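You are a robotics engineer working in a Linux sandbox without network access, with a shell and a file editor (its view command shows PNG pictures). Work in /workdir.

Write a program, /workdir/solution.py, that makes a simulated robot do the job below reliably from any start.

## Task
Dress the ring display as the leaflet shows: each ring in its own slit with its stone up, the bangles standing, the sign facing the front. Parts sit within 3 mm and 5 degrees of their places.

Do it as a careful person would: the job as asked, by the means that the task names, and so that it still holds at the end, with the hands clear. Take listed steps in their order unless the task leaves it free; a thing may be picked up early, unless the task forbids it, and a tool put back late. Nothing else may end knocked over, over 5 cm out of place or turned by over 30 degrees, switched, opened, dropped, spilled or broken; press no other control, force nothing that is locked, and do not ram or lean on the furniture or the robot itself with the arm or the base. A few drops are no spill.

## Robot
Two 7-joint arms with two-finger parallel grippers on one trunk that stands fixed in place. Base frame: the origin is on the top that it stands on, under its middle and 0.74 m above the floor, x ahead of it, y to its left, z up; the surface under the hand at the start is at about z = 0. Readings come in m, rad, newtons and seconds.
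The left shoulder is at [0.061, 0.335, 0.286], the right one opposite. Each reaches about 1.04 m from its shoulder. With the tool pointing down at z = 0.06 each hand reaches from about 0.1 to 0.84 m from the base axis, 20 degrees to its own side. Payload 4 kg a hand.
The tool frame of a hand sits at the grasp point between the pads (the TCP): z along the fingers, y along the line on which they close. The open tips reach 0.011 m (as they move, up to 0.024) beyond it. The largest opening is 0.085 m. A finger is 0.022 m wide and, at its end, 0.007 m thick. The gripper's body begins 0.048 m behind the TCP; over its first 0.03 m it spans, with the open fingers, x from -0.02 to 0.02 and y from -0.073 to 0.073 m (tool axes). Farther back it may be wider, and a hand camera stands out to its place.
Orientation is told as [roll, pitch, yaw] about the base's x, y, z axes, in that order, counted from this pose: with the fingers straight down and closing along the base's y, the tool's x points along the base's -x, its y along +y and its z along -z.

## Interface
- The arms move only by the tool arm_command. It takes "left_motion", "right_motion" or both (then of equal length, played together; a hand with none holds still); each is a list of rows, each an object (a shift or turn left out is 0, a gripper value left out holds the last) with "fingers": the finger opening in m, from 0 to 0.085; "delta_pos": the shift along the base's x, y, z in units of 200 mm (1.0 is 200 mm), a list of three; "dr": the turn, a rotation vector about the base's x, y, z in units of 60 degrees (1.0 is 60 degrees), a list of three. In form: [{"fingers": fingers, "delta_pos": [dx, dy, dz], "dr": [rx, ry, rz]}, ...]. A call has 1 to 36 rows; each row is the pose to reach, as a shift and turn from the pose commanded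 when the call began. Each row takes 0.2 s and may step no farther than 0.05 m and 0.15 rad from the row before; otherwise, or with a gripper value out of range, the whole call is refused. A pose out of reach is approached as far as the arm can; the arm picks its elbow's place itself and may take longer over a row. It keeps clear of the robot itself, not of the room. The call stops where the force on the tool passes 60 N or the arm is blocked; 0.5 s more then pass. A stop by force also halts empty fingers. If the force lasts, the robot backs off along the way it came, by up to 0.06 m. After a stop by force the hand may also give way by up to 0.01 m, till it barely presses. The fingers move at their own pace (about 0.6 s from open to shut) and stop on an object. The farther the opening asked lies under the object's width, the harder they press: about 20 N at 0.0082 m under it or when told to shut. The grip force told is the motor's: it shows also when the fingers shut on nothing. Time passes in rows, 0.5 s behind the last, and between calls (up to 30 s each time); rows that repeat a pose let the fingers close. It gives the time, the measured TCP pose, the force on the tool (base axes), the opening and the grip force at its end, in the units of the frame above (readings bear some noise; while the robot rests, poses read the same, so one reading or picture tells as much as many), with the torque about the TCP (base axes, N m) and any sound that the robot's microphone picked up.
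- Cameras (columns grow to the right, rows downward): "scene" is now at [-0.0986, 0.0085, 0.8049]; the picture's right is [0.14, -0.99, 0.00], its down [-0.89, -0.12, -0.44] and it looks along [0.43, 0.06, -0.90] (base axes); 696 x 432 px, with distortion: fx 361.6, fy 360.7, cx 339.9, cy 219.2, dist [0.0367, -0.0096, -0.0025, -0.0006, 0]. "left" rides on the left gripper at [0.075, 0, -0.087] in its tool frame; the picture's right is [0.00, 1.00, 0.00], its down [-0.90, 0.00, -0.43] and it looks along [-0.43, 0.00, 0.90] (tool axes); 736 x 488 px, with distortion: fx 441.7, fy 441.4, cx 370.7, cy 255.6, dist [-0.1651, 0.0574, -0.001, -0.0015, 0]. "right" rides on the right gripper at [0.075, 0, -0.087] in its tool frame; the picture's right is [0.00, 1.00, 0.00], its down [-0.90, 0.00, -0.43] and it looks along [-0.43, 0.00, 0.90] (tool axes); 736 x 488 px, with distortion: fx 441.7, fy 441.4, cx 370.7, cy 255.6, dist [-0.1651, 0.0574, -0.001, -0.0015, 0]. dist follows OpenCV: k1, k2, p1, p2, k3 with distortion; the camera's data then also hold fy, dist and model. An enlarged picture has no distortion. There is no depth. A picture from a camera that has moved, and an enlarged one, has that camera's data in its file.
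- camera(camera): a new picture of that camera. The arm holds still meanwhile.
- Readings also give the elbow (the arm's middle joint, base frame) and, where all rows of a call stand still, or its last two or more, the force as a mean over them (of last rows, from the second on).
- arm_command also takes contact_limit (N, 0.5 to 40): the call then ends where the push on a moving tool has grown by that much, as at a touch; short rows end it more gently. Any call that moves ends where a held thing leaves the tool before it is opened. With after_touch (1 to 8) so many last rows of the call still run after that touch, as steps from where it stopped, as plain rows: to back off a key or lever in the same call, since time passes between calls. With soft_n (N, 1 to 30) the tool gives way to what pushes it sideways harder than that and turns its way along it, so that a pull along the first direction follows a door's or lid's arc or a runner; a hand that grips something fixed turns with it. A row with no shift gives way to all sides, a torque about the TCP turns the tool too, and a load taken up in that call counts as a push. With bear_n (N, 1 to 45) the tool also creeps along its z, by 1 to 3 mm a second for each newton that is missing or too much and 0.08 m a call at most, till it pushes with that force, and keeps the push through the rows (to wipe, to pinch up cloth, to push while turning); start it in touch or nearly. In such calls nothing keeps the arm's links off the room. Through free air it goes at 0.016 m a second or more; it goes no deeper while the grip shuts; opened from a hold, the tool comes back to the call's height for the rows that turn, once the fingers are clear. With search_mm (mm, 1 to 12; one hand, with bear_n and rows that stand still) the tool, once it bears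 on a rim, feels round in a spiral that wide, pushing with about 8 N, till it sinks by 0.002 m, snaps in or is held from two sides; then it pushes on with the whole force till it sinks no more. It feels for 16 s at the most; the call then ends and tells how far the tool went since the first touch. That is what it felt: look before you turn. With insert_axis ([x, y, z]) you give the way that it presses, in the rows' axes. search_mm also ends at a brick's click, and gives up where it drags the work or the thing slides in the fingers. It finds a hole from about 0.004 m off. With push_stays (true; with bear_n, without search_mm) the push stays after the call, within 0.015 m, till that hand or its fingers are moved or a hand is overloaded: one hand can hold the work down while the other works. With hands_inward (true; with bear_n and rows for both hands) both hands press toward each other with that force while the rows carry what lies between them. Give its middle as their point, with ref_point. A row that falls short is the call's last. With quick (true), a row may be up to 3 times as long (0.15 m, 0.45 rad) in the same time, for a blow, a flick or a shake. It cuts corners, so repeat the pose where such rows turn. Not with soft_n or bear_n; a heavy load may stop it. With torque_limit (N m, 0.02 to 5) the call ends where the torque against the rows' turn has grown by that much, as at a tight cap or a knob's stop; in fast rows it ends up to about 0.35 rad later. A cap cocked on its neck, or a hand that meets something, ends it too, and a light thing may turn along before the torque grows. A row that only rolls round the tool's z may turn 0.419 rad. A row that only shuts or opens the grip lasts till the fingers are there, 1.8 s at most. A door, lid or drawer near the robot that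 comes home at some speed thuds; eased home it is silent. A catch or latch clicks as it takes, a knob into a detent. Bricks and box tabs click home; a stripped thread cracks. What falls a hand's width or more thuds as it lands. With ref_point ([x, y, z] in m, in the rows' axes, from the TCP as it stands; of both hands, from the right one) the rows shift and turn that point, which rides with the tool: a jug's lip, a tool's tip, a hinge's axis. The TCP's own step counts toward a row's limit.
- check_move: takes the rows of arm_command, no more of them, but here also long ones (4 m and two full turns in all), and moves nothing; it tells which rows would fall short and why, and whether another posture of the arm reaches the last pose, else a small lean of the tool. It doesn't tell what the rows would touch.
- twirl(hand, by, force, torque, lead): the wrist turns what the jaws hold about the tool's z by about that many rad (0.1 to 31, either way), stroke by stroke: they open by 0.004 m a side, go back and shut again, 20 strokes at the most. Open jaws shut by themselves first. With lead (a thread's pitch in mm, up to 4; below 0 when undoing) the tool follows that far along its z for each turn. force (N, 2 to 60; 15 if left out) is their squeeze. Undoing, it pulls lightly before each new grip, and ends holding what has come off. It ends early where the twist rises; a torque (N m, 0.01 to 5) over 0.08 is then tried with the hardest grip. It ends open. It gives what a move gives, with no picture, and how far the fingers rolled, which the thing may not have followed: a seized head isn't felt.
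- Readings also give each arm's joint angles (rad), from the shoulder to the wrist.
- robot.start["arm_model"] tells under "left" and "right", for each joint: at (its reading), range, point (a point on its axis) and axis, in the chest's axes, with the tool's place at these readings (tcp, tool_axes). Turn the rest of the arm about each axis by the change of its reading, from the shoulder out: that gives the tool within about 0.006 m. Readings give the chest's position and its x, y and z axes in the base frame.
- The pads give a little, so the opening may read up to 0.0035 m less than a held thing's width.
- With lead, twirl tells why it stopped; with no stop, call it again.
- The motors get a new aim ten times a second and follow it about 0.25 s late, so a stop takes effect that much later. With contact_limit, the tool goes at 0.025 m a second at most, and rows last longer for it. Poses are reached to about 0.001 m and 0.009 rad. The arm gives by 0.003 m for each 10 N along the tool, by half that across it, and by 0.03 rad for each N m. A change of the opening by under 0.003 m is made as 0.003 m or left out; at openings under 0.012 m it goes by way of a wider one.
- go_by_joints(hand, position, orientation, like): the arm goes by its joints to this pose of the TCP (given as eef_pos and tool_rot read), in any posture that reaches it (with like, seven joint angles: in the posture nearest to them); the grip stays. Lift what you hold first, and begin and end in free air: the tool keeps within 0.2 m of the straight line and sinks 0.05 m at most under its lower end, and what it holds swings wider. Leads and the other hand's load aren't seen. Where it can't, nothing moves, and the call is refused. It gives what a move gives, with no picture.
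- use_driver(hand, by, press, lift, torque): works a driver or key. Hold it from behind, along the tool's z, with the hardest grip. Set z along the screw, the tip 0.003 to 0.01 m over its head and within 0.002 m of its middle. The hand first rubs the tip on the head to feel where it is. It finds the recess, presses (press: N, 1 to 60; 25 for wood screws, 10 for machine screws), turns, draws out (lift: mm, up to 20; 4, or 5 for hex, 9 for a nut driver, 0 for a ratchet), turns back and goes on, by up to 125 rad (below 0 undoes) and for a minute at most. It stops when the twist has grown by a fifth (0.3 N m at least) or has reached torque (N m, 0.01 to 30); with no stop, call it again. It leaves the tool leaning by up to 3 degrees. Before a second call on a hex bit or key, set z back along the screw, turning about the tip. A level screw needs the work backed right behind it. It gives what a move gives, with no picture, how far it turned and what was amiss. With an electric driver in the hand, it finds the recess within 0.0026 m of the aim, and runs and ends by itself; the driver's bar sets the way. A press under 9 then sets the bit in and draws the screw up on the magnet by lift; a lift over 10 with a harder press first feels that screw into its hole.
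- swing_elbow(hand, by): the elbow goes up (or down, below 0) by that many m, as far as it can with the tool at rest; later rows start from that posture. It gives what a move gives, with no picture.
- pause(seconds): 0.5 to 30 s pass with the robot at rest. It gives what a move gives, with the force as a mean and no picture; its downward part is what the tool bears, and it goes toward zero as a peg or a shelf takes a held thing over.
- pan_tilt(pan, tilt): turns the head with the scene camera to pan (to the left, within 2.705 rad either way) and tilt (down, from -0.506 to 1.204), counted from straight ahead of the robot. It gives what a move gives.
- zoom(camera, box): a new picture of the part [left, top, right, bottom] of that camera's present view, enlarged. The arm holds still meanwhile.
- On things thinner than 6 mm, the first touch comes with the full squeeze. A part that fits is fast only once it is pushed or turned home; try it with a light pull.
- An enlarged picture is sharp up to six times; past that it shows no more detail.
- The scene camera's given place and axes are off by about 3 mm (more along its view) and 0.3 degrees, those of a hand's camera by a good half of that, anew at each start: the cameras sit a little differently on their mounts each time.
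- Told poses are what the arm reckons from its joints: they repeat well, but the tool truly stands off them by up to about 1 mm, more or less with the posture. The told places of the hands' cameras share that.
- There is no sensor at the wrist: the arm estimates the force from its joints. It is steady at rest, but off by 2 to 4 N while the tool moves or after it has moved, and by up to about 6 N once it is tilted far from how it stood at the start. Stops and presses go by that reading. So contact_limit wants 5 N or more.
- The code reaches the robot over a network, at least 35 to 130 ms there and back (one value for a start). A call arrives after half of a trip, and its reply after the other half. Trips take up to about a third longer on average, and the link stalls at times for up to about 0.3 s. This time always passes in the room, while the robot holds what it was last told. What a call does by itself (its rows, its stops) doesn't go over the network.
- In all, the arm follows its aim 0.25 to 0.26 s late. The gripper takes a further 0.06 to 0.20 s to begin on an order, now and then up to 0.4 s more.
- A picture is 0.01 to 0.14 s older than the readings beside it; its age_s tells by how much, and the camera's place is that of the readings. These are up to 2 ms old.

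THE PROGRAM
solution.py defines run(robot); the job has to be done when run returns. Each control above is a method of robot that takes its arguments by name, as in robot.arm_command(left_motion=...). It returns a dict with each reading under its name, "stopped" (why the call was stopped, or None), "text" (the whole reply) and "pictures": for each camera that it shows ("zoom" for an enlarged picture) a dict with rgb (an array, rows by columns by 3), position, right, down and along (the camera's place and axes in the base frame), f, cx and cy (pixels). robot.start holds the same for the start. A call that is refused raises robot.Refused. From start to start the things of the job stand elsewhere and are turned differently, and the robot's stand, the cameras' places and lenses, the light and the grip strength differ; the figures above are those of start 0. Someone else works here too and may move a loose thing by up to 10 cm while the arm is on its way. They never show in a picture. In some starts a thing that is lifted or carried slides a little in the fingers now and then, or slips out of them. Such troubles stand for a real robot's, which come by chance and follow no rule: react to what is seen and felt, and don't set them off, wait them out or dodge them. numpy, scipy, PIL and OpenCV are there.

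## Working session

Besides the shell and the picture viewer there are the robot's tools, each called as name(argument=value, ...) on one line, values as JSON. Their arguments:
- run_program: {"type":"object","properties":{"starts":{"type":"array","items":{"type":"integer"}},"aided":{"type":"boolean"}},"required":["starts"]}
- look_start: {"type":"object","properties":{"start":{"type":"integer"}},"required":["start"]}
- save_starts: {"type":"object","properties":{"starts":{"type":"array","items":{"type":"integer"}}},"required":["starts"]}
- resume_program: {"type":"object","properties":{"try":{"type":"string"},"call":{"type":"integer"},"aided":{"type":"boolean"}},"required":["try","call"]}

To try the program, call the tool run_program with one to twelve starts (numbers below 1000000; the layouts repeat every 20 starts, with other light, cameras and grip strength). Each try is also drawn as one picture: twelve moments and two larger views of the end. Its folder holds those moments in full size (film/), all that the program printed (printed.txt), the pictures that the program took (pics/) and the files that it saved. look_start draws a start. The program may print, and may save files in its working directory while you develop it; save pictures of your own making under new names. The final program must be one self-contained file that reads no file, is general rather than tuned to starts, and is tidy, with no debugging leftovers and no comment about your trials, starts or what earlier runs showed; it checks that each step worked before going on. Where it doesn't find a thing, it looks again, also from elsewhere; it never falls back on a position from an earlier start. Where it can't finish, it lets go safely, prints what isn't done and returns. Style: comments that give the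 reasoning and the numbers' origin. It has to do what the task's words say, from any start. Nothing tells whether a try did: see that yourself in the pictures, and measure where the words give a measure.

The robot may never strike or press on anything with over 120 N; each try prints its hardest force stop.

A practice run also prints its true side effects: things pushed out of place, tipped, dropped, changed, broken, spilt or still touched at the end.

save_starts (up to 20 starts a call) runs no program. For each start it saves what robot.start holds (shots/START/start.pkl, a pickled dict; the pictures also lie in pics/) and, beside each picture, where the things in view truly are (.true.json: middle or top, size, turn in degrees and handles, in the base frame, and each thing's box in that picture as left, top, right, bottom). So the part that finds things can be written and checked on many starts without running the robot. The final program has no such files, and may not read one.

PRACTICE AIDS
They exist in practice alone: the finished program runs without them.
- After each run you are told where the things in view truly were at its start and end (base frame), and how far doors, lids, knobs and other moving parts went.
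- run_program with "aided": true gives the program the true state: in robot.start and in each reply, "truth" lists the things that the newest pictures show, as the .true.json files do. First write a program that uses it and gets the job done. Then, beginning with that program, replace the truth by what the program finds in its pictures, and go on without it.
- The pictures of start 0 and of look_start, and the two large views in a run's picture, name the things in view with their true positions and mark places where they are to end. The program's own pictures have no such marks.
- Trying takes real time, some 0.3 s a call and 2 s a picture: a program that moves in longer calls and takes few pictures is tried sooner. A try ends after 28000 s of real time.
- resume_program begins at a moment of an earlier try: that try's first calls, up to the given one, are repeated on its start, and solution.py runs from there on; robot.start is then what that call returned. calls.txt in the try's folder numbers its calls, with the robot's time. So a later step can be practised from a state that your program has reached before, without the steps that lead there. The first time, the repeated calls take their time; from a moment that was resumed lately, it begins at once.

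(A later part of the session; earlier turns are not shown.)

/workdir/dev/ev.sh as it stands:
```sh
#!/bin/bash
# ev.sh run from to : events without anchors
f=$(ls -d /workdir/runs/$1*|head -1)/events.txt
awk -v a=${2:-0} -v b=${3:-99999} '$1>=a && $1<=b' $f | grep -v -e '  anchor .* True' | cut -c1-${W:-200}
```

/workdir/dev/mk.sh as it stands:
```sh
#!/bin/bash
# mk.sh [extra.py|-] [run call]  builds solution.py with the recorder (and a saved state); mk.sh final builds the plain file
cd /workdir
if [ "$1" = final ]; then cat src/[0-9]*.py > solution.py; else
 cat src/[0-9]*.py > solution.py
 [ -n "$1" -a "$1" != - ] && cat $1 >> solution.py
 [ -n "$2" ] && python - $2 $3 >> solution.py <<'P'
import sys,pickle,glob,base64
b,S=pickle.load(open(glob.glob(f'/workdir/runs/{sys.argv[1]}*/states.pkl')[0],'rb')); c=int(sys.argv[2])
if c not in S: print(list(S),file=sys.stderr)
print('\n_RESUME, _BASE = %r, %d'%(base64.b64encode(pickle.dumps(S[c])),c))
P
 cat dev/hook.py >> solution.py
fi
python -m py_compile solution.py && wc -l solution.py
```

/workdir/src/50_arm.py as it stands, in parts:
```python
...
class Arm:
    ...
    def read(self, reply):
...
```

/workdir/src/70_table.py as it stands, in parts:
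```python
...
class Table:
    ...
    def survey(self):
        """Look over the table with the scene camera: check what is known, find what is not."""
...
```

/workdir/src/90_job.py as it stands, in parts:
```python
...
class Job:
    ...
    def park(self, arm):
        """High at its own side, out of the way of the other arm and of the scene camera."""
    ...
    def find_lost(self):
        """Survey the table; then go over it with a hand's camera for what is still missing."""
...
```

resume_program(try="runs/014_start0", call=121, aided=true)

```text
start 0: the program crashed; ended at 313 s after 102 calls; force stops 0; side effects: none; picture: runs/015_start0/film.png
truly, at the start (base frame, m): empty ring frame middle [0.266, 0.194, 0.019], turned -92.0 degrees; slotted ring pad middle [0.413, 0.147, 0.017], turned -36.0 degrees; empty ring frame middle [0.19, 0.286, 0.019], turned -49.0 degrees; slotted ring pad middle [0.378, 0.318, 0.018], turned -4.0 degrees; white pearl cocktail ring middle [0.219, -0.25, 0.03], turned -90.0 degrees; pink cocktail ring middle [0.191, -0.185, 0.029], turned -90.0 degrees; red cocktail ring middle [0.275, -0.25, 0.029], turned -90.0 degrees; orange cocktail ring middle [0.247, -0.185, 0.029], turned -90.0 degrees; blue cocktail ring middle [0.191, -0.25, 0.029], turned -90.0 degrees; green cocktail ring middle [0.275, -0.185, 0.029], turned -90.0 degrees; purple cocktail ring middle [0.247, -0.25, 0.029], turned -90.0 degrees; black cocktail ring middle [0.219, -0.185, 0.029], turned -90.0 degrees; slotted bangle block middle [0.39, -0.321, 0.022], turned -134.0 degrees; round gold display bangle middle [0.369, -0.205, 0.045], turned -90.0 degrees; round silver display bangle middle [0.331, -0.205, 0.045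], turned -90.0 degrees; new season sign middle [0.385, 0.04, 0.047], turned -90.0 degrees
truly, at the end (base frame, m): empty ring frame middle [0.254, 0.016, 0.03], turned -90.0 degrees; slotted ring pad middle [0.254, 0.084, 0.033], turned -90.0 degrees; empty ring frame middle [0.254, 0.084, 0.03], turned -90.0 degrees; slotted ring pad middle [0.254, 0.016, 0.033], turned -90.0 degrees; white pearl cocktail ring middle [0.219, -0.25, 0.03], turned -90.0 degrees; pink cocktail ring middle [0.191, -0.185, 0.029], turned -90.0 degrees; red cocktail ring middle [0.275, -0.25, 0.029], turned -90.0 degrees; orange cocktail ring middle [0.247, -0.185, 0.029], turned -90.0 degrees; blue cocktail ring middle [0.191, -0.25, 0.029], turned -90.0 degrees; green cocktail ring middle [0.275, -0.185, 0.029], turned -90.0 degrees; purple cocktail ring middle [0.247, -0.25, 0.029], turned -90.0 degrees; black cocktail ring middle [0.219, -0.185, 0.029], turned -90.0 degrees; slotted bangle block middle [0.39, -0.321, 0.022], turned -134.0 degrees; round gold display bangle middle [0.369, -0.205, 0.045], turned -90.0 degrees; round silver display bangle middle [0.331, -0.205, 0.045], turned -90.0 degrees; new season sign middle [0.385, 0.04, 0.047], turned -90.0 degrees
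Traceback (most recent call last):
  File "solution.py", line 1736, in run
    try: _run(_REC)
         ~~~~^^^^^^
  File "solution.py", line 1629, in experiment
    J = Job(robot); J.find_lost(); T = J.table; ring = T.parts[4]; pad = ring.place.host
                    ~~~~~~~~~~~^^
  File "solution.py", line 1472, in find_lost
    raise Trouble("not everything is to be found")
<run_path>.Trouble: not everything is to be found
```

```bash
cd /workdir; W=1200 dev/ev.sh 015 | head -8; tail -1 runs/015*/events.txt
```

```text
 139  161.3 SURVEY (272.4 0.9 24.1|0.0 0.0 -0.1) frame (257.1 86.6 33.2|2.9 2.9 0.1); frame None; pad (259.9 17.3 29.6|0.1 -1.7 0.0); pad None; orange ring (251.3 -183.9 25.6|-0.5 0.2 0.3); red ring (278.9 -248.5 25.3|0.1 0.9 -0.4); pink ring (195.4 -183.9 25.7|-0.8 -0.4 0.4); pearl ring (223.0 -249.0 25.5|-0.9 0.8 -0.1); black ring (223.5 -183.3 25.5|0.8 -0.1 2.0); purple ring (251.1 -248.8 25.5|-1.4 0.8 0.7); green ring (279.2 -183.7 25.5|-0.5 0.5 -0.1); blue ring (195.1 -249.0 25.6|-1.4 0.6 0.4); block (394.0 -320.2 20.7|-0.3 -0.2 136.2); gold bangle (373.0 -203.6 44.2|0.0 0.8 0.4); silver bangle (335.2 -203.7 44.4|0.0 0.6 0.5); sign (388.5 40.8 47.1|-0.3 4.6 -0.3)
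 145  183.4   calibrate left q0.79 c1.00 s0.49 [ 75.6   1.6 -87. ]
 173  237.3   calibrate right q0.87 c1.00 s0.57 [ 75.2   2.1 -88.4]
 223  312.8 Traceback (most recent call last):
 223  312.8 END real 187 cpu 61
 223  312.8 END real 187 cpu 61
```

```bash
cd /workdir; python - <<'E'
def sub(f,a,b):
    s=open(f).read(); assert a in s,(f,a); open(f,'w').write(s.replace(a,b))
sub('dev/x1.py','J = Job(robot); J.find_lost(); T = J.table; ring','J = Job(robot); [J.park(a) for a in J.arms]; T = J.table; T.survey()\n    for p in T.parts[:4]: p.pose = p.place.pose\n    ring')
E
dev/mk.sh dev/x1.py
```

```text
1742 solution.py
```

resume_program(try="runs/014_start0", call=121, aided=true)

```text
start 0: the program crashed; ended at 191 s after 29 calls; force stops 0; side effects: none; picture: runs/016_start0/film.png
truly, at the start (base frame, m): empty ring frame middle [0.266, 0.194, 0.019], turned -92.0 degrees; slotted ring pad middle [0.413, 0.147, 0.017], turned -36.0 degrees; empty ring frame middle [0.19, 0.286, 0.019], turned -49.0 degrees; slotted ring pad middle [0.378, 0.318, 0.018], turned -4.0 degrees; white pearl cocktail ring middle [0.219, -0.25, 0.03], turned -90.0 degrees; pink cocktail ring middle [0.191, -0.185, 0.029], turned -90.0 degrees; red cocktail ring middle [0.275, -0.25, 0.029], turned -90.0 degrees; orange cocktail ring middle [0.247, -0.185, 0.029], turned -90.0 degrees; blue cocktail ring middle [0.191, -0.25, 0.029], turned -90.0 degrees; green cocktail ring middle [0.275, -0.185, 0.029], turned -90.0 degrees; purple cocktail ring middle [0.247, -0.25, 0.029], turned -90.0 degrees; black cocktail ring middle [0.219, -0.185, 0.029], turned -90.0 degrees; slotted bangle block middle [0.39, -0.321, 0.022], turned -134.0 degrees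; round gold display bangle middle [0.369, -0.205, 0.045], turned -90.0 degrees; round silver display bangle middle [0.331, -0.205, 0.045], turned -90.0 degrees; new season sign middle [0.385, 0.04, 0.047], turned -90.0 degrees
truly, at the end (base frame, m): empty ring frame middle [0.254, 0.016, 0.03], turned -90.0 degrees; slotted ring pad middle [0.254, 0.084, 0.033], turned -90.0 degrees; empty ring frame middle [0.254, 0.084, 0.03], turned -90.0 degrees; slotted ring pad middle [0.254, 0.016, 0.033], turned -90.0 degrees; white pearl cocktail ring middle [0.219, -0.25, 0.03], turned -90.0 degrees; pink cocktail ring middle [0.191, -0.185, 0.029], turned -90.0 degrees; red cocktail ring middle [0.275, -0.25, 0.029], turned -90.0 degrees; orange cocktail ring middle [0.247, -0.185, 0.029], turned -90.0 degrees; blue cocktail ring middle [0.191, -0.25, 0.029], turned -90.0 degrees; green cocktail ring middle [0.275, -0.185, 0.029], turned -90.0 degrees; purple cocktail ring middle [0.247, -0.25, 0.029], turned -90.0 degrees; black cocktail ring middle [0.219, -0.185, 0.029], turned -90.0 degrees; slotted bangle block middle [0.39, -0.321, 0.022], turned -134.0 degrees; round gold display bangle middle [0.369, -0.205, 0.045], turned -90.0 degrees; round silver display bangle middle [0.331, -0.205, 0.045], turned -90.0 degrees; new season sign middle [0.385, 0.04, 0.047], turned -90.0 degrees
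Traceback (most recent call last):
  File "solution.py", line 1738, in run
    try: _run(_REC)
         ~~~~^^^^^^
  File "solution.py", line 1632, in experiment
    J.take(ring, J.planner.plan(ring)); arm = [a for a in J.arms if a.load][0]
    ~~~~~~^^^^^^^^^^^^^^^^^^^^^^^^^^^^
  File "solution.py", line 1551, in take
    tool = self.approach(arm, part, plan.grip)
  File "solution.py", line 1501, in approach
    self.see(arm, part, views, *((1.5, 4 * DEG) if part.checked else (3, 7 * DEG)))
    ~~~~~~~~^^^^^^^^^^^^^^^^^^^^^^^^^^^^^^^^^^^^^^^^^^^^^^^^^^^^^^^^^^^^^^^^^^^^^^^
  File "solution.py", line 1681, in g
    m = after(self, r, b, *a, **k)
  File "solution.py", line 1705, in <lambda>
    _wrap(Job, 'see', before=lambda s, arm, p, *a: p.pose, after=lambda s, r, b, arm, p, *a: '  see %s %s %s%s %s %s' % (p.name, _sh(p.pose), _q(), '' if _FITS[-1].pose is p.pose else ' FREE', _rel(p), _tr(p)) + (' / ' + _q(-2) if len(_FITS[-2].pose) and norm((_FITS[-2].pose - p.pose)[:3, 3]) < 8 else ''))
                                                                                                                                                                                                          ~~~^^^
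  File "solution.py", line 1698, in _tr
    c = apply(p.pose, p.shape.bounds.mean(0)[None])[0] - _J[0].arms[0].bias * 0
                                                         ~~^^^
IndexError: list index out of range
```

```bash
cd /workdir; sed -i 's/ - _J\[0\].arms\[0\].bias \* 0//' dev/hook.py; dev/mk.sh dev/x1.py
```

```text
1742 solution.py
```

resume_program(try="runs/014_start0", call=121, aided=true)

```text
start 0: the program crashed; ended at 296 s after 123 calls; force stops 0; side effects: none; picture: runs/017_start0/film.png
truly, at the start (base frame, m): empty ring frame middle [0.266, 0.194, 0.019], turned -92.0 degrees; slotted ring pad middle [0.413, 0.147, 0.017], turned -36.0 degrees; empty ring frame middle [0.19, 0.286, 0.019], turned -49.0 degrees; slotted ring pad middle [0.378, 0.318, 0.018], turned -4.0 degrees; white pearl cocktail ring middle [0.219, -0.25, 0.03], turned -90.0 degrees; pink cocktail ring middle [0.191, -0.185, 0.029], turned -90.0 degrees; red cocktail ring middle [0.275, -0.25, 0.029], turned -90.0 degrees; orange cocktail ring middle [0.247, -0.185, 0.029], turned -90.0 degrees; blue cocktail ring middle [0.191, -0.25, 0.029], turned -90.0 degrees; green cocktail ring middle [0.275, -0.185, 0.029], turned -90.0 degrees; purple cocktail ring middle [0.247, -0.25, 0.029], turned -90.0 degrees; black cocktail ring middle [0.219, -0.185, 0.029], turned -90.0 degrees; slotted bangle block middle [0.39, -0.321, 0.022], turned -134.0 degrees; round gold display bangle middle [0.369, -0.205, 0.045], turned -90.0 degrees; round silver display bangle middle [0.331, -0.205, 0.045], turned -90.0 degrees; new season sign middle [0.385, 0.04, 0.047], turned -90.0 degrees
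truly, at the end (base frame, m): empty ring frame middle [0.254, 0.016, 0.03], turned -90.0 degrees; slotted ring pad middle [0.255, 0.083, 0.033], turned -90.0 degrees; empty ring frame middle [0.255, 0.083, 0.03], turned -90.0 degrees; slotted ring pad middle [0.254, 0.016, 0.033], turned -90.0 degrees; white pearl cocktail ring middle [0.219, -0.25, 0.03], turned -90.0 degrees; pink cocktail ring middle [0.191, -0.185, 0.029], turned -90.0 degrees; red cocktail ring middle [0.275, -0.25, 0.029], turned -90.0 degrees; orange cocktail ring middle [0.224, 0.085, 0.046], turned -90.0 degrees; blue cocktail ring middle [0.191, -0.25, 0.029], turned -90.0 degrees; green cocktail ring middle [0.275, -0.185, 0.029], turned -90.0 degrees; purple cocktail ring middle [0.247, -0.25, 0.029], turned -90.0 degrees; black cocktail ring middle [0.219, -0.185, 0.029], turned -90.0 degrees; slotted bangle block middle [0.39, -0.321, 0.022], turned -134.0 degrees; round gold display bangle middle [0.369, -0.205, 0.045], turned -90.0 degrees; round silver display bangle middle [0.331, -0.205, 0.045], turned -90.0 degrees; new season sign middle [0.386, 0.04, 0.047], turned -90.0 degrees
Traceback (most recent call last):
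  File "solution.py", line 1738, in run
    try: _run(_REC)
         ~~~~^^^^^^
  File "solution.py", line 1650, in experiment
    tool = ring.pose @ g.tool; arm.go(tool @ pose(-12 * Z), 10); J.grasp(arm, ring, g, tool); arm.go(nudged(arm.aim, 25 * Z), 4)
                               ~~~~~~^^^^^^^^^^^^^^^^^^^^^^^^^^
  File "solution.py", line 760, in go
    return self.follow(between(self.aim, goal, step), touch)
           ~~~~~~~~~~~^^^^^^^^^^^^^^^^^^^^^^^^^^^^^^^^^^^^^^
  File "solution.py", line 1676, in g
    try: r = f(self, *a, **k)
             ~^^^^^^^^^^^^^^^
  File "solution.py", line 756, in follow
    raise Trouble(f"the {self.side} arm stopped short: {stopped or 'out of reach'}")
<run_path>.Trouble: the left arm stopped short: out of reach
```

```bash
cd /workdir; grep -e EXP -e TROUBLE -e END runs/017*/events.txt | cut -c1-220
```

```text
 171  213.7 EXP 0 -3 0 touch True [-0.  -0.3 -0.2] [-1.2  1.8  0.1] rot [-3.1 -2.4  0.8] head [-0.4  0.8 -0. ] q0.43 pad [258.9  84.7] T [222  84  46] tilt 3
 189  233.5 EXP 0 0.6 0 touch False [-0.3  0.6  1.1] [ 0.  -0.1  1.3] rot [-4.  -1.2  0.1] head [-0.4  1.   0. ] q0.44 pad [258.5  84.4] T [222  84  46] tilt 4
 207  253.3 EXP 0 2 0 touch False [ 0.2 -0.3  2. ] [ 1.  -0.3 -1. ] rot [-2.5 -1.2  0.8] head [-0.4  0.7  0. ] q0.41 pad [258.4  84.7] T [222  84  46] tilt 2
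 225  273.7 EXP 0.8 -3 0 touch True [0.1 0.6 0.8] [-0.4  0.3 -0.5] rot [-0.3 -0.9  0.4] head [-0.5  0.3  0.1] q0.41 pad [258.8  84.6] T [222  84  46] tilt 0
 243  294.1 EXP -0.8 -3 0 touch True [ 0.2 -1.2  0.2] [0.2 0.6 0.5] rot [-22.9   0.    2. ] head [-0.2  5.7 -1. ] q0.40 pad [259.6  84.2] T [224  85  46] tilt 22
 244  296.1 TROUBLE the left arm stopped short: out of reach
 244  296.1 END real 138 cpu 24
```

```bash
cd /workdir && wc -l src/* dev/*.py dev/*.sh && cat src/00* src/10* src/20*
```

```text
    27 src/00_head.py
   115 src/10_geometry.py
   149 src/20_shapes.py
   334 src/30_vision.py
    47 src/40_gripper.py
   212 src/50_arm.py
   184 src/60_parts.py
   153 src/70_table.py
   127 src/80_planner.py
   277 src/90_job.py
    41 dev/base.py
    26 dev/collect1.py
    18 dev/g1.py
    21 dev/g2.py
    16 dev/g3.py
    13 dev/g4.py
    18 dev/g5.py
    63 dev/geo.py
    92 dev/hook.py
    86 dev/lib.py
     7 dev/lm.py
    10 dev/mont.py
    11 dev/t1.py
    34 dev/t10.py
    21 dev/t11.py
    19 dev/t12.py
    12 dev/t13.py
    26 dev/t14.py
    22 dev/t15.py
     8 dev/t16.py
    20 dev/t17.py
    23 dev/t18.py
    19 dev/t19.py
    10 dev/t2.py
    11 dev/t20.py
    16 dev/t21.py
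    29 dev/t22.py
    15 dev/t23.py
    20 dev/t24.py
     7 dev/t25.py
    10 dev/t26.py
    12 dev/t27.py
    13 dev/t3.py
     9 dev/t4.py
    14 dev/t5.py
     9 dev/t6.py
    10 dev/t7.py
    17 dev/t8.py
    10 dev/t9.py
    25 dev/x1.py
     4 dev/ev.sh
    15 dev/mk.sh
  2507 total
"""Dress the ring display as its leaflet shows.

Lengths are in mm and angles in rad. A pose is a 4x4 matrix into the base frame.

Every thing is found by fitting a model of its edges to the pictures: first in the
scene camera's, then in those of the hand that takes it. A held part is measured
again, together with its place, just before it goes in, and checked afterwards.
"""
import itertools
from dataclasses import dataclass, field, replace
from functools import cached_property

import cv2
import numpy as np
from numpy.lib.stride_tricks import sliding_window_view
from numpy.linalg import inv, norm
from scipy.spatial import KDTree
from scipy.spatial.transform import Rotation

DEG = np.pi / 180
X, Y, Z = np.eye(3)


class Trouble(Exception):
    """A step did not work out; the job decides whether to try again."""


# ---------------------------------------------------------------- geometry

def pose(shift=(0, 0, 0), turn=(0, 0, 0)):
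    """A pose from a shift and a rotation vector; both may be stacks."""
    shift, turn = np.broadcast_arrays(np.array(shift, float), np.array(turn, float))
    matrix = np.zeros(shift.shape[:-1] + (4, 4))
    matrix[..., :3, :3] = Rotation.from_rotvec(turn.copy()).as_matrix()
    matrix[..., :3, 3] = shift
    matrix[..., 3, 3] = 1
    return matrix


def apply(matrix, points):
    """Points (n x 3) moved by one pose or by each of a stack."""
    return points @ np.swapaxes(matrix[..., :3, :3], -1, -2) + matrix[..., None, :3, 3]


def rotvec(matrix):
    return Rotation.from_matrix(matrix[..., :3, :3]).as_rotvec()


def nudged(matrix, shift=(0, 0, 0), turn=(0, 0, 0)):
    """The pose shifted, and turned about its own origin, in the base's axes."""
    result = pose(shift, turn) @ matrix
    result[..., :3, 3] = matrix[..., :3, 3] + shift
    return result


def apart(a, b):
    """Distance and angle between two poses."""
    return norm(a[..., :3, 3] - b[..., :3, 3], axis=-1), norm(rotvec(inv(a) @ b), axis=-1)


def unit(vector):
    return vector / (norm(vector, axis=-1, keepdims=True) + 1e-12)


def angle_between(a, b):
    return np.arctan2(norm(np.cross(a, b), axis=-1), np.sum(a * b, -1))


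def swing(a, b):
    """The shortest turn that takes direction a to direction b."""
    return unit(np.cross(a, b)) * angle_between(a, b)


def box(x, y, z):
    """A box from its three spans; a single number is a half span about zero."""
    return np.array([span if np.ndim(span) else (-span, span) for span in (x, y, z)], float).T


def corners(a_box):
    return np.array(list(itertools.product(*a_box.T)))


def carved(solid, hollow):
    """The slabs that are left of a box round a hollow."""
    if (np.minimum(solid[1], hollow[1]) <= np.maximum(solid[0], hollow[0])).any():
        return [solid]
    slabs, core = [], solid.copy()
    for axis, side in itertools.product((2, 1, 0), (0, 1)):
        slab = core.copy()
        slab[1 - side, axis] = hollow[side, axis]
        if slab[1, axis] > slab[0, axis]:
            slabs.append(slab)
            core[side, axis] = hollow[side, axis]
    return slabs


def ray_spans(starts, ways, boxes):
    """How far along each ray it enters and leaves each box."""
    scale = 1 / np.where(abs(ways) < 1e-9, 1e-9, ways)[..., None, :]
    low, high = ((boxes[:, side] - starts[..., None, :]) * scale for side in (0, 1))
    return np.minimum(low, high).max(-1), np.maximum(low, high).min(-1)


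def placed_boxes(poses, boxes):
    """Boxes that ride on poses, as rows: middle, three axes, half sizes."""
    middles = apply(poses, boxes.mean(1))
    axes = np.swapaxes(poses[..., None, :3, :3], -1, -2)
    rows = np.zeros(middles.shape[:-1] + (5, 3))
    rows[..., 0, :], rows[..., 1:4, :], rows[..., 4, :] = middles, axes, (boxes[:, 1] - boxes[:, 0]) / 2
    return rows


def separation(a, b):
    """The gap between pairs of placed boxes along their best separating axis."""
    crossed = np.cross(a[:, 1:4, None], b[:, None, 1:4]).reshape(-1, 9, 3)
    axes = unit(np.concatenate([a[:, 1:4], b[:, 1:4], crossed], 1))
    gaps = abs(axes @ (a[:, 0] - b[:, 0])[..., None])
    for rows in (a, b):
        gaps = gaps - abs(axes @ np.swapaxes(rows[:, 1:4], 1, 2)) @ rows[:, 4, :, None]
    return np.where(norm(axes, axis=2) > 0.5, gaps[..., 0], -np.inf).max(1)


def clearance(moving, fixed, ample=30):
    """The least gap, up to `ample`, between each set of moving boxes and the fixed ones."""
    def extent(rows):
        return np.einsum("...ij,...i->...j", abs(rows[..., 1:4, :]), rows[..., 4, :])

    rough = abs(moving[:, :, None, 0] - fixed[:, 0]) - extent(moving)[:, :, None] - extent(fixed)
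    which, one, other = np.nonzero(rough.max(-1) < ample)
    least = np.full(len(moving), float(ample))
    np.minimum.at(least, which, separation(moving[which, one], fixed[other]))
    return least


def between(a, b, step=45, turn=0.13):
    """Poses on the straight way from a to b, without a, in steps no longer than given."""
    distance, angle = apart(a, b)
    count = int(max(distance / step, angle / turn)) + 1
    share = np.arange(1, count + 1)[:, None] / count
    return nudged(a, share * (b - a)[:3, 3], share * rotvec(b @ inv(a)))


# ---------------------------------------------------------------- shapes

class Shape:
    """A thing's edges, for finding it, and its solid boxes, for keeping clear of it.

    An edge point has a place, a direction and, where the edge is the outline of a
    rounded rod, the two half axes of the rod's section and the side that it lies on.
    The tinted points are those whose colour tells the thing from others of its shape.
    """

    def __init__(self, edges, solids, pockets=(), opaque=None, tinted=()):
        self.edges, self.tinted = np.vstack(edges), np.reshape(tinted, (-1, 3))
        self.points, self.tangents, self.axis_a, self.axis_b = np.split(self.edges, 4, axis=1)
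        self.pockets = np.reshape(pockets, (-1, 2, 3))
        self.opaque = np.reshape(solids if opaque is None else opaque, (-1, 2, 3))
        # A recess takes a finger, and light. A slot is too narrow for either.
        self.recesses = self.pockets[np.ptp(self.pockets, axis=1)[:, :2].min(1) > 22]
        for recess in self.recesses:
            solids = [slab for solid in solids for slab in carved(solid, recess)]
        self.solids = np.array(solids)
        self.bounds = np.array([self.solids[:, 0].min(0), self.solids[:, 1].max(0)])
        self.radius = norm(corners(self.bounds), axis=1).max()

    def outline(self, eyes):
        """The edge points as seen from each eye, and the normals of their planes of sight."""
        planes = unit(np.cross(self.tangents, self.points - eyes))
        a, b = (np.sum(planes * axis, -1, keepdims=True) for axis in (self.axis_a, self.axis_b))
        return self.points + (a * self.axis_a + b * self.axis_b) / (np.hypot(a, b) + 1e-9), planes

    def hides(self, points, eyes, own=False):
        """Which points the shape covers from the eyes. What stands in a slot is lost in its shadow."""
        if not len(self.opaque):
            return np.zeros(points.shape[:-1], bool)
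        ways = unit(eyes - points)
        free = np.zeros(points.shape[:-1] + (1,))
        hollows = self.pockets if own else self.recesses
        if len(hollows):
            enter, leave = ray_spans(points, ways, hollows + [[-0.2], [0.2]])
            free = np.where((enter <= 0) & (leave > 0), leave, 0).max(-1, keepdims=True)
        enter, leave = ray_spans(points, ways, self.opaque + ([[0.15], [-0.15]] if own else 0))
        return (leave > np.maximum(enter, free)).any(-1)


def line(a, b, spacing, rod=0):
    """Edge points along a straight edge, or along the left-hand outline of a rod of that radius."""
    a, b = np.array(a, float), np.array(b, float)
    count = max(round(norm(b - a) / spacing), 2)
    along = unit(b - a)
    first = unit(np.cross(along, Z if abs(along[2]) < 0.9 else X))
    points = a + (b - a) * (np.arange(count)[:, None] + 0.5) / count
    return np.hstack([points, np.tile([*along, *rod * first, *rod * np.cross(along, first)], (count, 1))])


def rim(a_box, spacing, level=1):
    """The four edges round a box's top, or with level 0 round its bottom."""
    (x0, y0, _), (x1, y1, _) = a_box
    ring = [(x, y, a_box[level, 2]) for x, y in ((x0, y0), (x1, y0), (x1, y1), (x0, y1), (x0, y0))]
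    return np.vstack([line(a, b, spacing) for a, b in zip(ring, ring[1:])])


def box_edges(a_box, spacing):
    uprights = [line((x, y, a_box[0, 2]), (x, y, a_box[1, 2]), spacing)
                for x in a_box[:, 0] for y in a_box[:, 1]]
    # The foot is often lost in its own shadow, so it gets fewer points.
    return np.vstack([rim(a_box, spacing), rim(a_box, 2 * spacing, 0)] + uprights)


def hoop(centre, normal, radius, count, radial, axial, sides=(1, -1)):
    """Both outlines of a round band whose section has these half widths."""
    first = unit(np.cross(normal, Y))
    angles = np.linspace(0, 2 * np.pi, count, endpoint=False)[:, None]
    out = np.cos(angles) * first + np.sin(angles) * np.cross(normal, first)
    return np.vstack([np.hstack([centre + radius * out, side * np.cross(normal, out), radial * out,
                                 np.tile(axial * normal, (count, 1))]) for side in sides])


def slotted(body, slots, spacing, lined=False):
    """A box with slots in its top. A lined slot has a rolled lip along either side."""
    edges = [box_edges(body, spacing)] + [rim(slot, spacing) for slot in slots]
    for (x0, y0, _), (x1, y1, top) in slots if lined else ():
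        edges += [line((x1 - 2, y0 + 2, top - 1.4), (x1 - 2, y1 - 2, top - 1.4), 0.7 * spacing, 1),
                  line((x0 + 2, y1 - 2, top - 1.4), (x0 + 2, y0 + 2, top - 1.4), 0.7 * spacing, 1)]
    return Shape(edges, [body], slots)


def joined(*shapes):
    return Shape([shape.edges for shape in shapes], np.vstack([shape.opaque for shape in shapes]),
                 np.vstack([shape.pockets for shape in shapes]))


def row_of(xs, x, y, z):
    return np.array([box(x, y, z) + (centre, 0, 0) for centre in xs])


# All sizes were measured in close pictures of the things. As a part sits on the deck,
# its x points to the back and its z up.
SLITS = (-31.5, -10.5, 10.5, 31.5)
BANGLE_SLOTS = (-16, 16)
FRAME_HOLLOW = box(46.8, 20.3, (-5.5, 9.1))
FRAME = Shape([box_edges(box(48.9, 22.35, (-9.5, 9.1)), 6), rim(FRAME_HOLLOW, 6), rim(FRAME_HOLLOW, 8, 0)],
              [box(48.9, 22.35, (-9.5, 9.1))], [FRAME_HOLLOW])
PAD = slotted(box(46, 19.5, 9), row_of(SLITS, 5.25, 12.6, (-2, 9)), 6, lined=True)
BLOCK = slotted(box(35, 29, 13), row_of(BANGLE_SLOTS, 6.6, 26.1, (-2, 13)), 6, lined=True)
CARD = box(1.5, 35, 37.5)
SIGN = Shape([box_edges(CARD, 4), line((-1.5, -31.4, 33.9), (-1.5, 31.4, 33.9), 4)]     # the printed border
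             + [line((-1.5, y, -25), (-1.5, y, 33.9), 4) for y in (-31.4, 31.4)], [CARD])
BANGLE = Shape([hoop(0, X, 29.7, 70, 1, 3)], [box(3, 30.7, 13), box(3, 23, 23), box(3, 13, 30.7)],
               opaque=(), tinted=hoop(0, X, 30, 24, 0, 0, (1,))[:, :3])
BAND = hoop(0, X, 9.4, 32, 0.85, 1.3)
BAND_BOXES = [box(1.6, 10.3, 5), box(1.6, 8, 8), box(1.6, 5, 10.3)]
RING = Shape([BAND, hoop(13.2 * Z, Z, 5, 30, 0.8, 0.9, (-1,)), hoop(13.9 * Z, Z, 4.65, 22, 0, 0, (1,))],
             BAND_BOXES + [box(5.7, 5.7, (11, 16.6))],
             opaque=[box(3.7, 1.5, (11.5, 13.6)), box(1.5, 3.7, (11.5, 13.6)), box(2.8, 2.8, (11.5, 13.6))],
             tinted=np.vstack([hoop(15.8 * Z, Z, 1.4, 5, 0, 0, (1,)), hoop(14.8 * Z, Z, 3.3, 10, 0, 0, (1,))])[:, :3])
PEARL_RING = Shape([BAND] + [hoop(13.9 * Z, normal, 0, 16, 4.8, 4.8, (1,)) for normal in (X, Z)],
                   BAND_BOXES + [box(4.8, 4.8, (9.1, 18.7))], opaque=[box(2.5, 2.5, (11.4, 16.4))],
                   tinted=hoop(15 * Z, Z, 1.8, 7, 0, 0, (1,))[:, :3])

# The deck and the holders stand fixed on a felt board. The origin is the middle of the deck's top.
DECK_TOP, FELT = 24.1, -15.6
FRAME_RECESSES = [box(50, 23.5, (-5, 0)) + (-14, y, 0) for y in (83, 16)]
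BLOCK_RECESS = box(36, 30, (-5, 0)) + (-14, -68, 0)
RECESSES = FRAME_RECESSES + [BLOCK_RECESS]
SOCKET = np.array([52, -68, 0])
DECK = joined(Shape([box_edges(box(75, 125, (FELT, 0)), 12)]
                    + [rim(recess, 8, level) for recess in RECESSES for level in (0, 1)],
                    [box(75, 125, (FELT, 0))], RECESSES),
              slotted(box(8, 42, (0, 11)) + SOCKET, [box(2.05, 35.85, (1, 11)) + SOCKET], 7))
BOARD = box((-100, 140), 350, (-DECK_TOP, FELT))
RING_HOLDERS, HOLDER_SLITS = np.array([(-35, -185, 0), (-35, -250, 0)]), (-42, -14, 14, 42)
BANGLE_HOLDER, HOLDER_SLOTS = np.array([82, -205, 0]), (-19, 19)
SIGN_HOLDER = np.array([115, 40, 0])
STAND = joined(DECK,
               Shape([rim(BOARD - Z, 20), rim(box((-94, 134), 344, (FELT, FELT)), 20)], [BOARD]),
               *[slotted(box(56, 18, (FELT, 0)) + holder, row_of(HOLDER_SLITS, 5.5, 12.7, (-11, 0)) + holder, 14)
                 for holder in RING_HOLDERS],
               slotted(box(38, 30, (FELT, 2)) + BANGLE_HOLDER,
                       row_of(HOLDER_SLOTS, 5.75, 26.1, (-12, 2)) + BANGLE_HOLDER, 14),
               slotted(box(8, 42, (FELT, -5.5)) + SIGN_HOLDER, [box(2.05, 35.85, (-15, -5.5)) + SIGN_HOLDER], 14))

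# Two more things to keep clear of: the leaflet, known by the grid of its panels, and a basket.
LEAFLET = Shape([line((0, -202, z), (0, 202, z), 12) for z in (7.6, 95, 183, 271)]
                + [line((0, y, 0), (0, y, 271), 12) for y in (-210, -202, 0, 202, 210)]
                + [line((0, -210, 0), (0, 210, 0), 12)], [box((0, 60), 212, (0, 303))], opaque=())
BASKET = Shape([line((-110, side * y, z), (110, side * y, z), 10) for side in (1, -1) for y, z in ((117, 84), (113, 0))]
               + [line((side * x, -90, z), (side * x, 90, z), 10) for side in (1, -1) for x, z in ((142, 84), (137, 0))],
               [box(146, 121, (0, 95))], opaque=[box(132, 108, (0, 80))])
```

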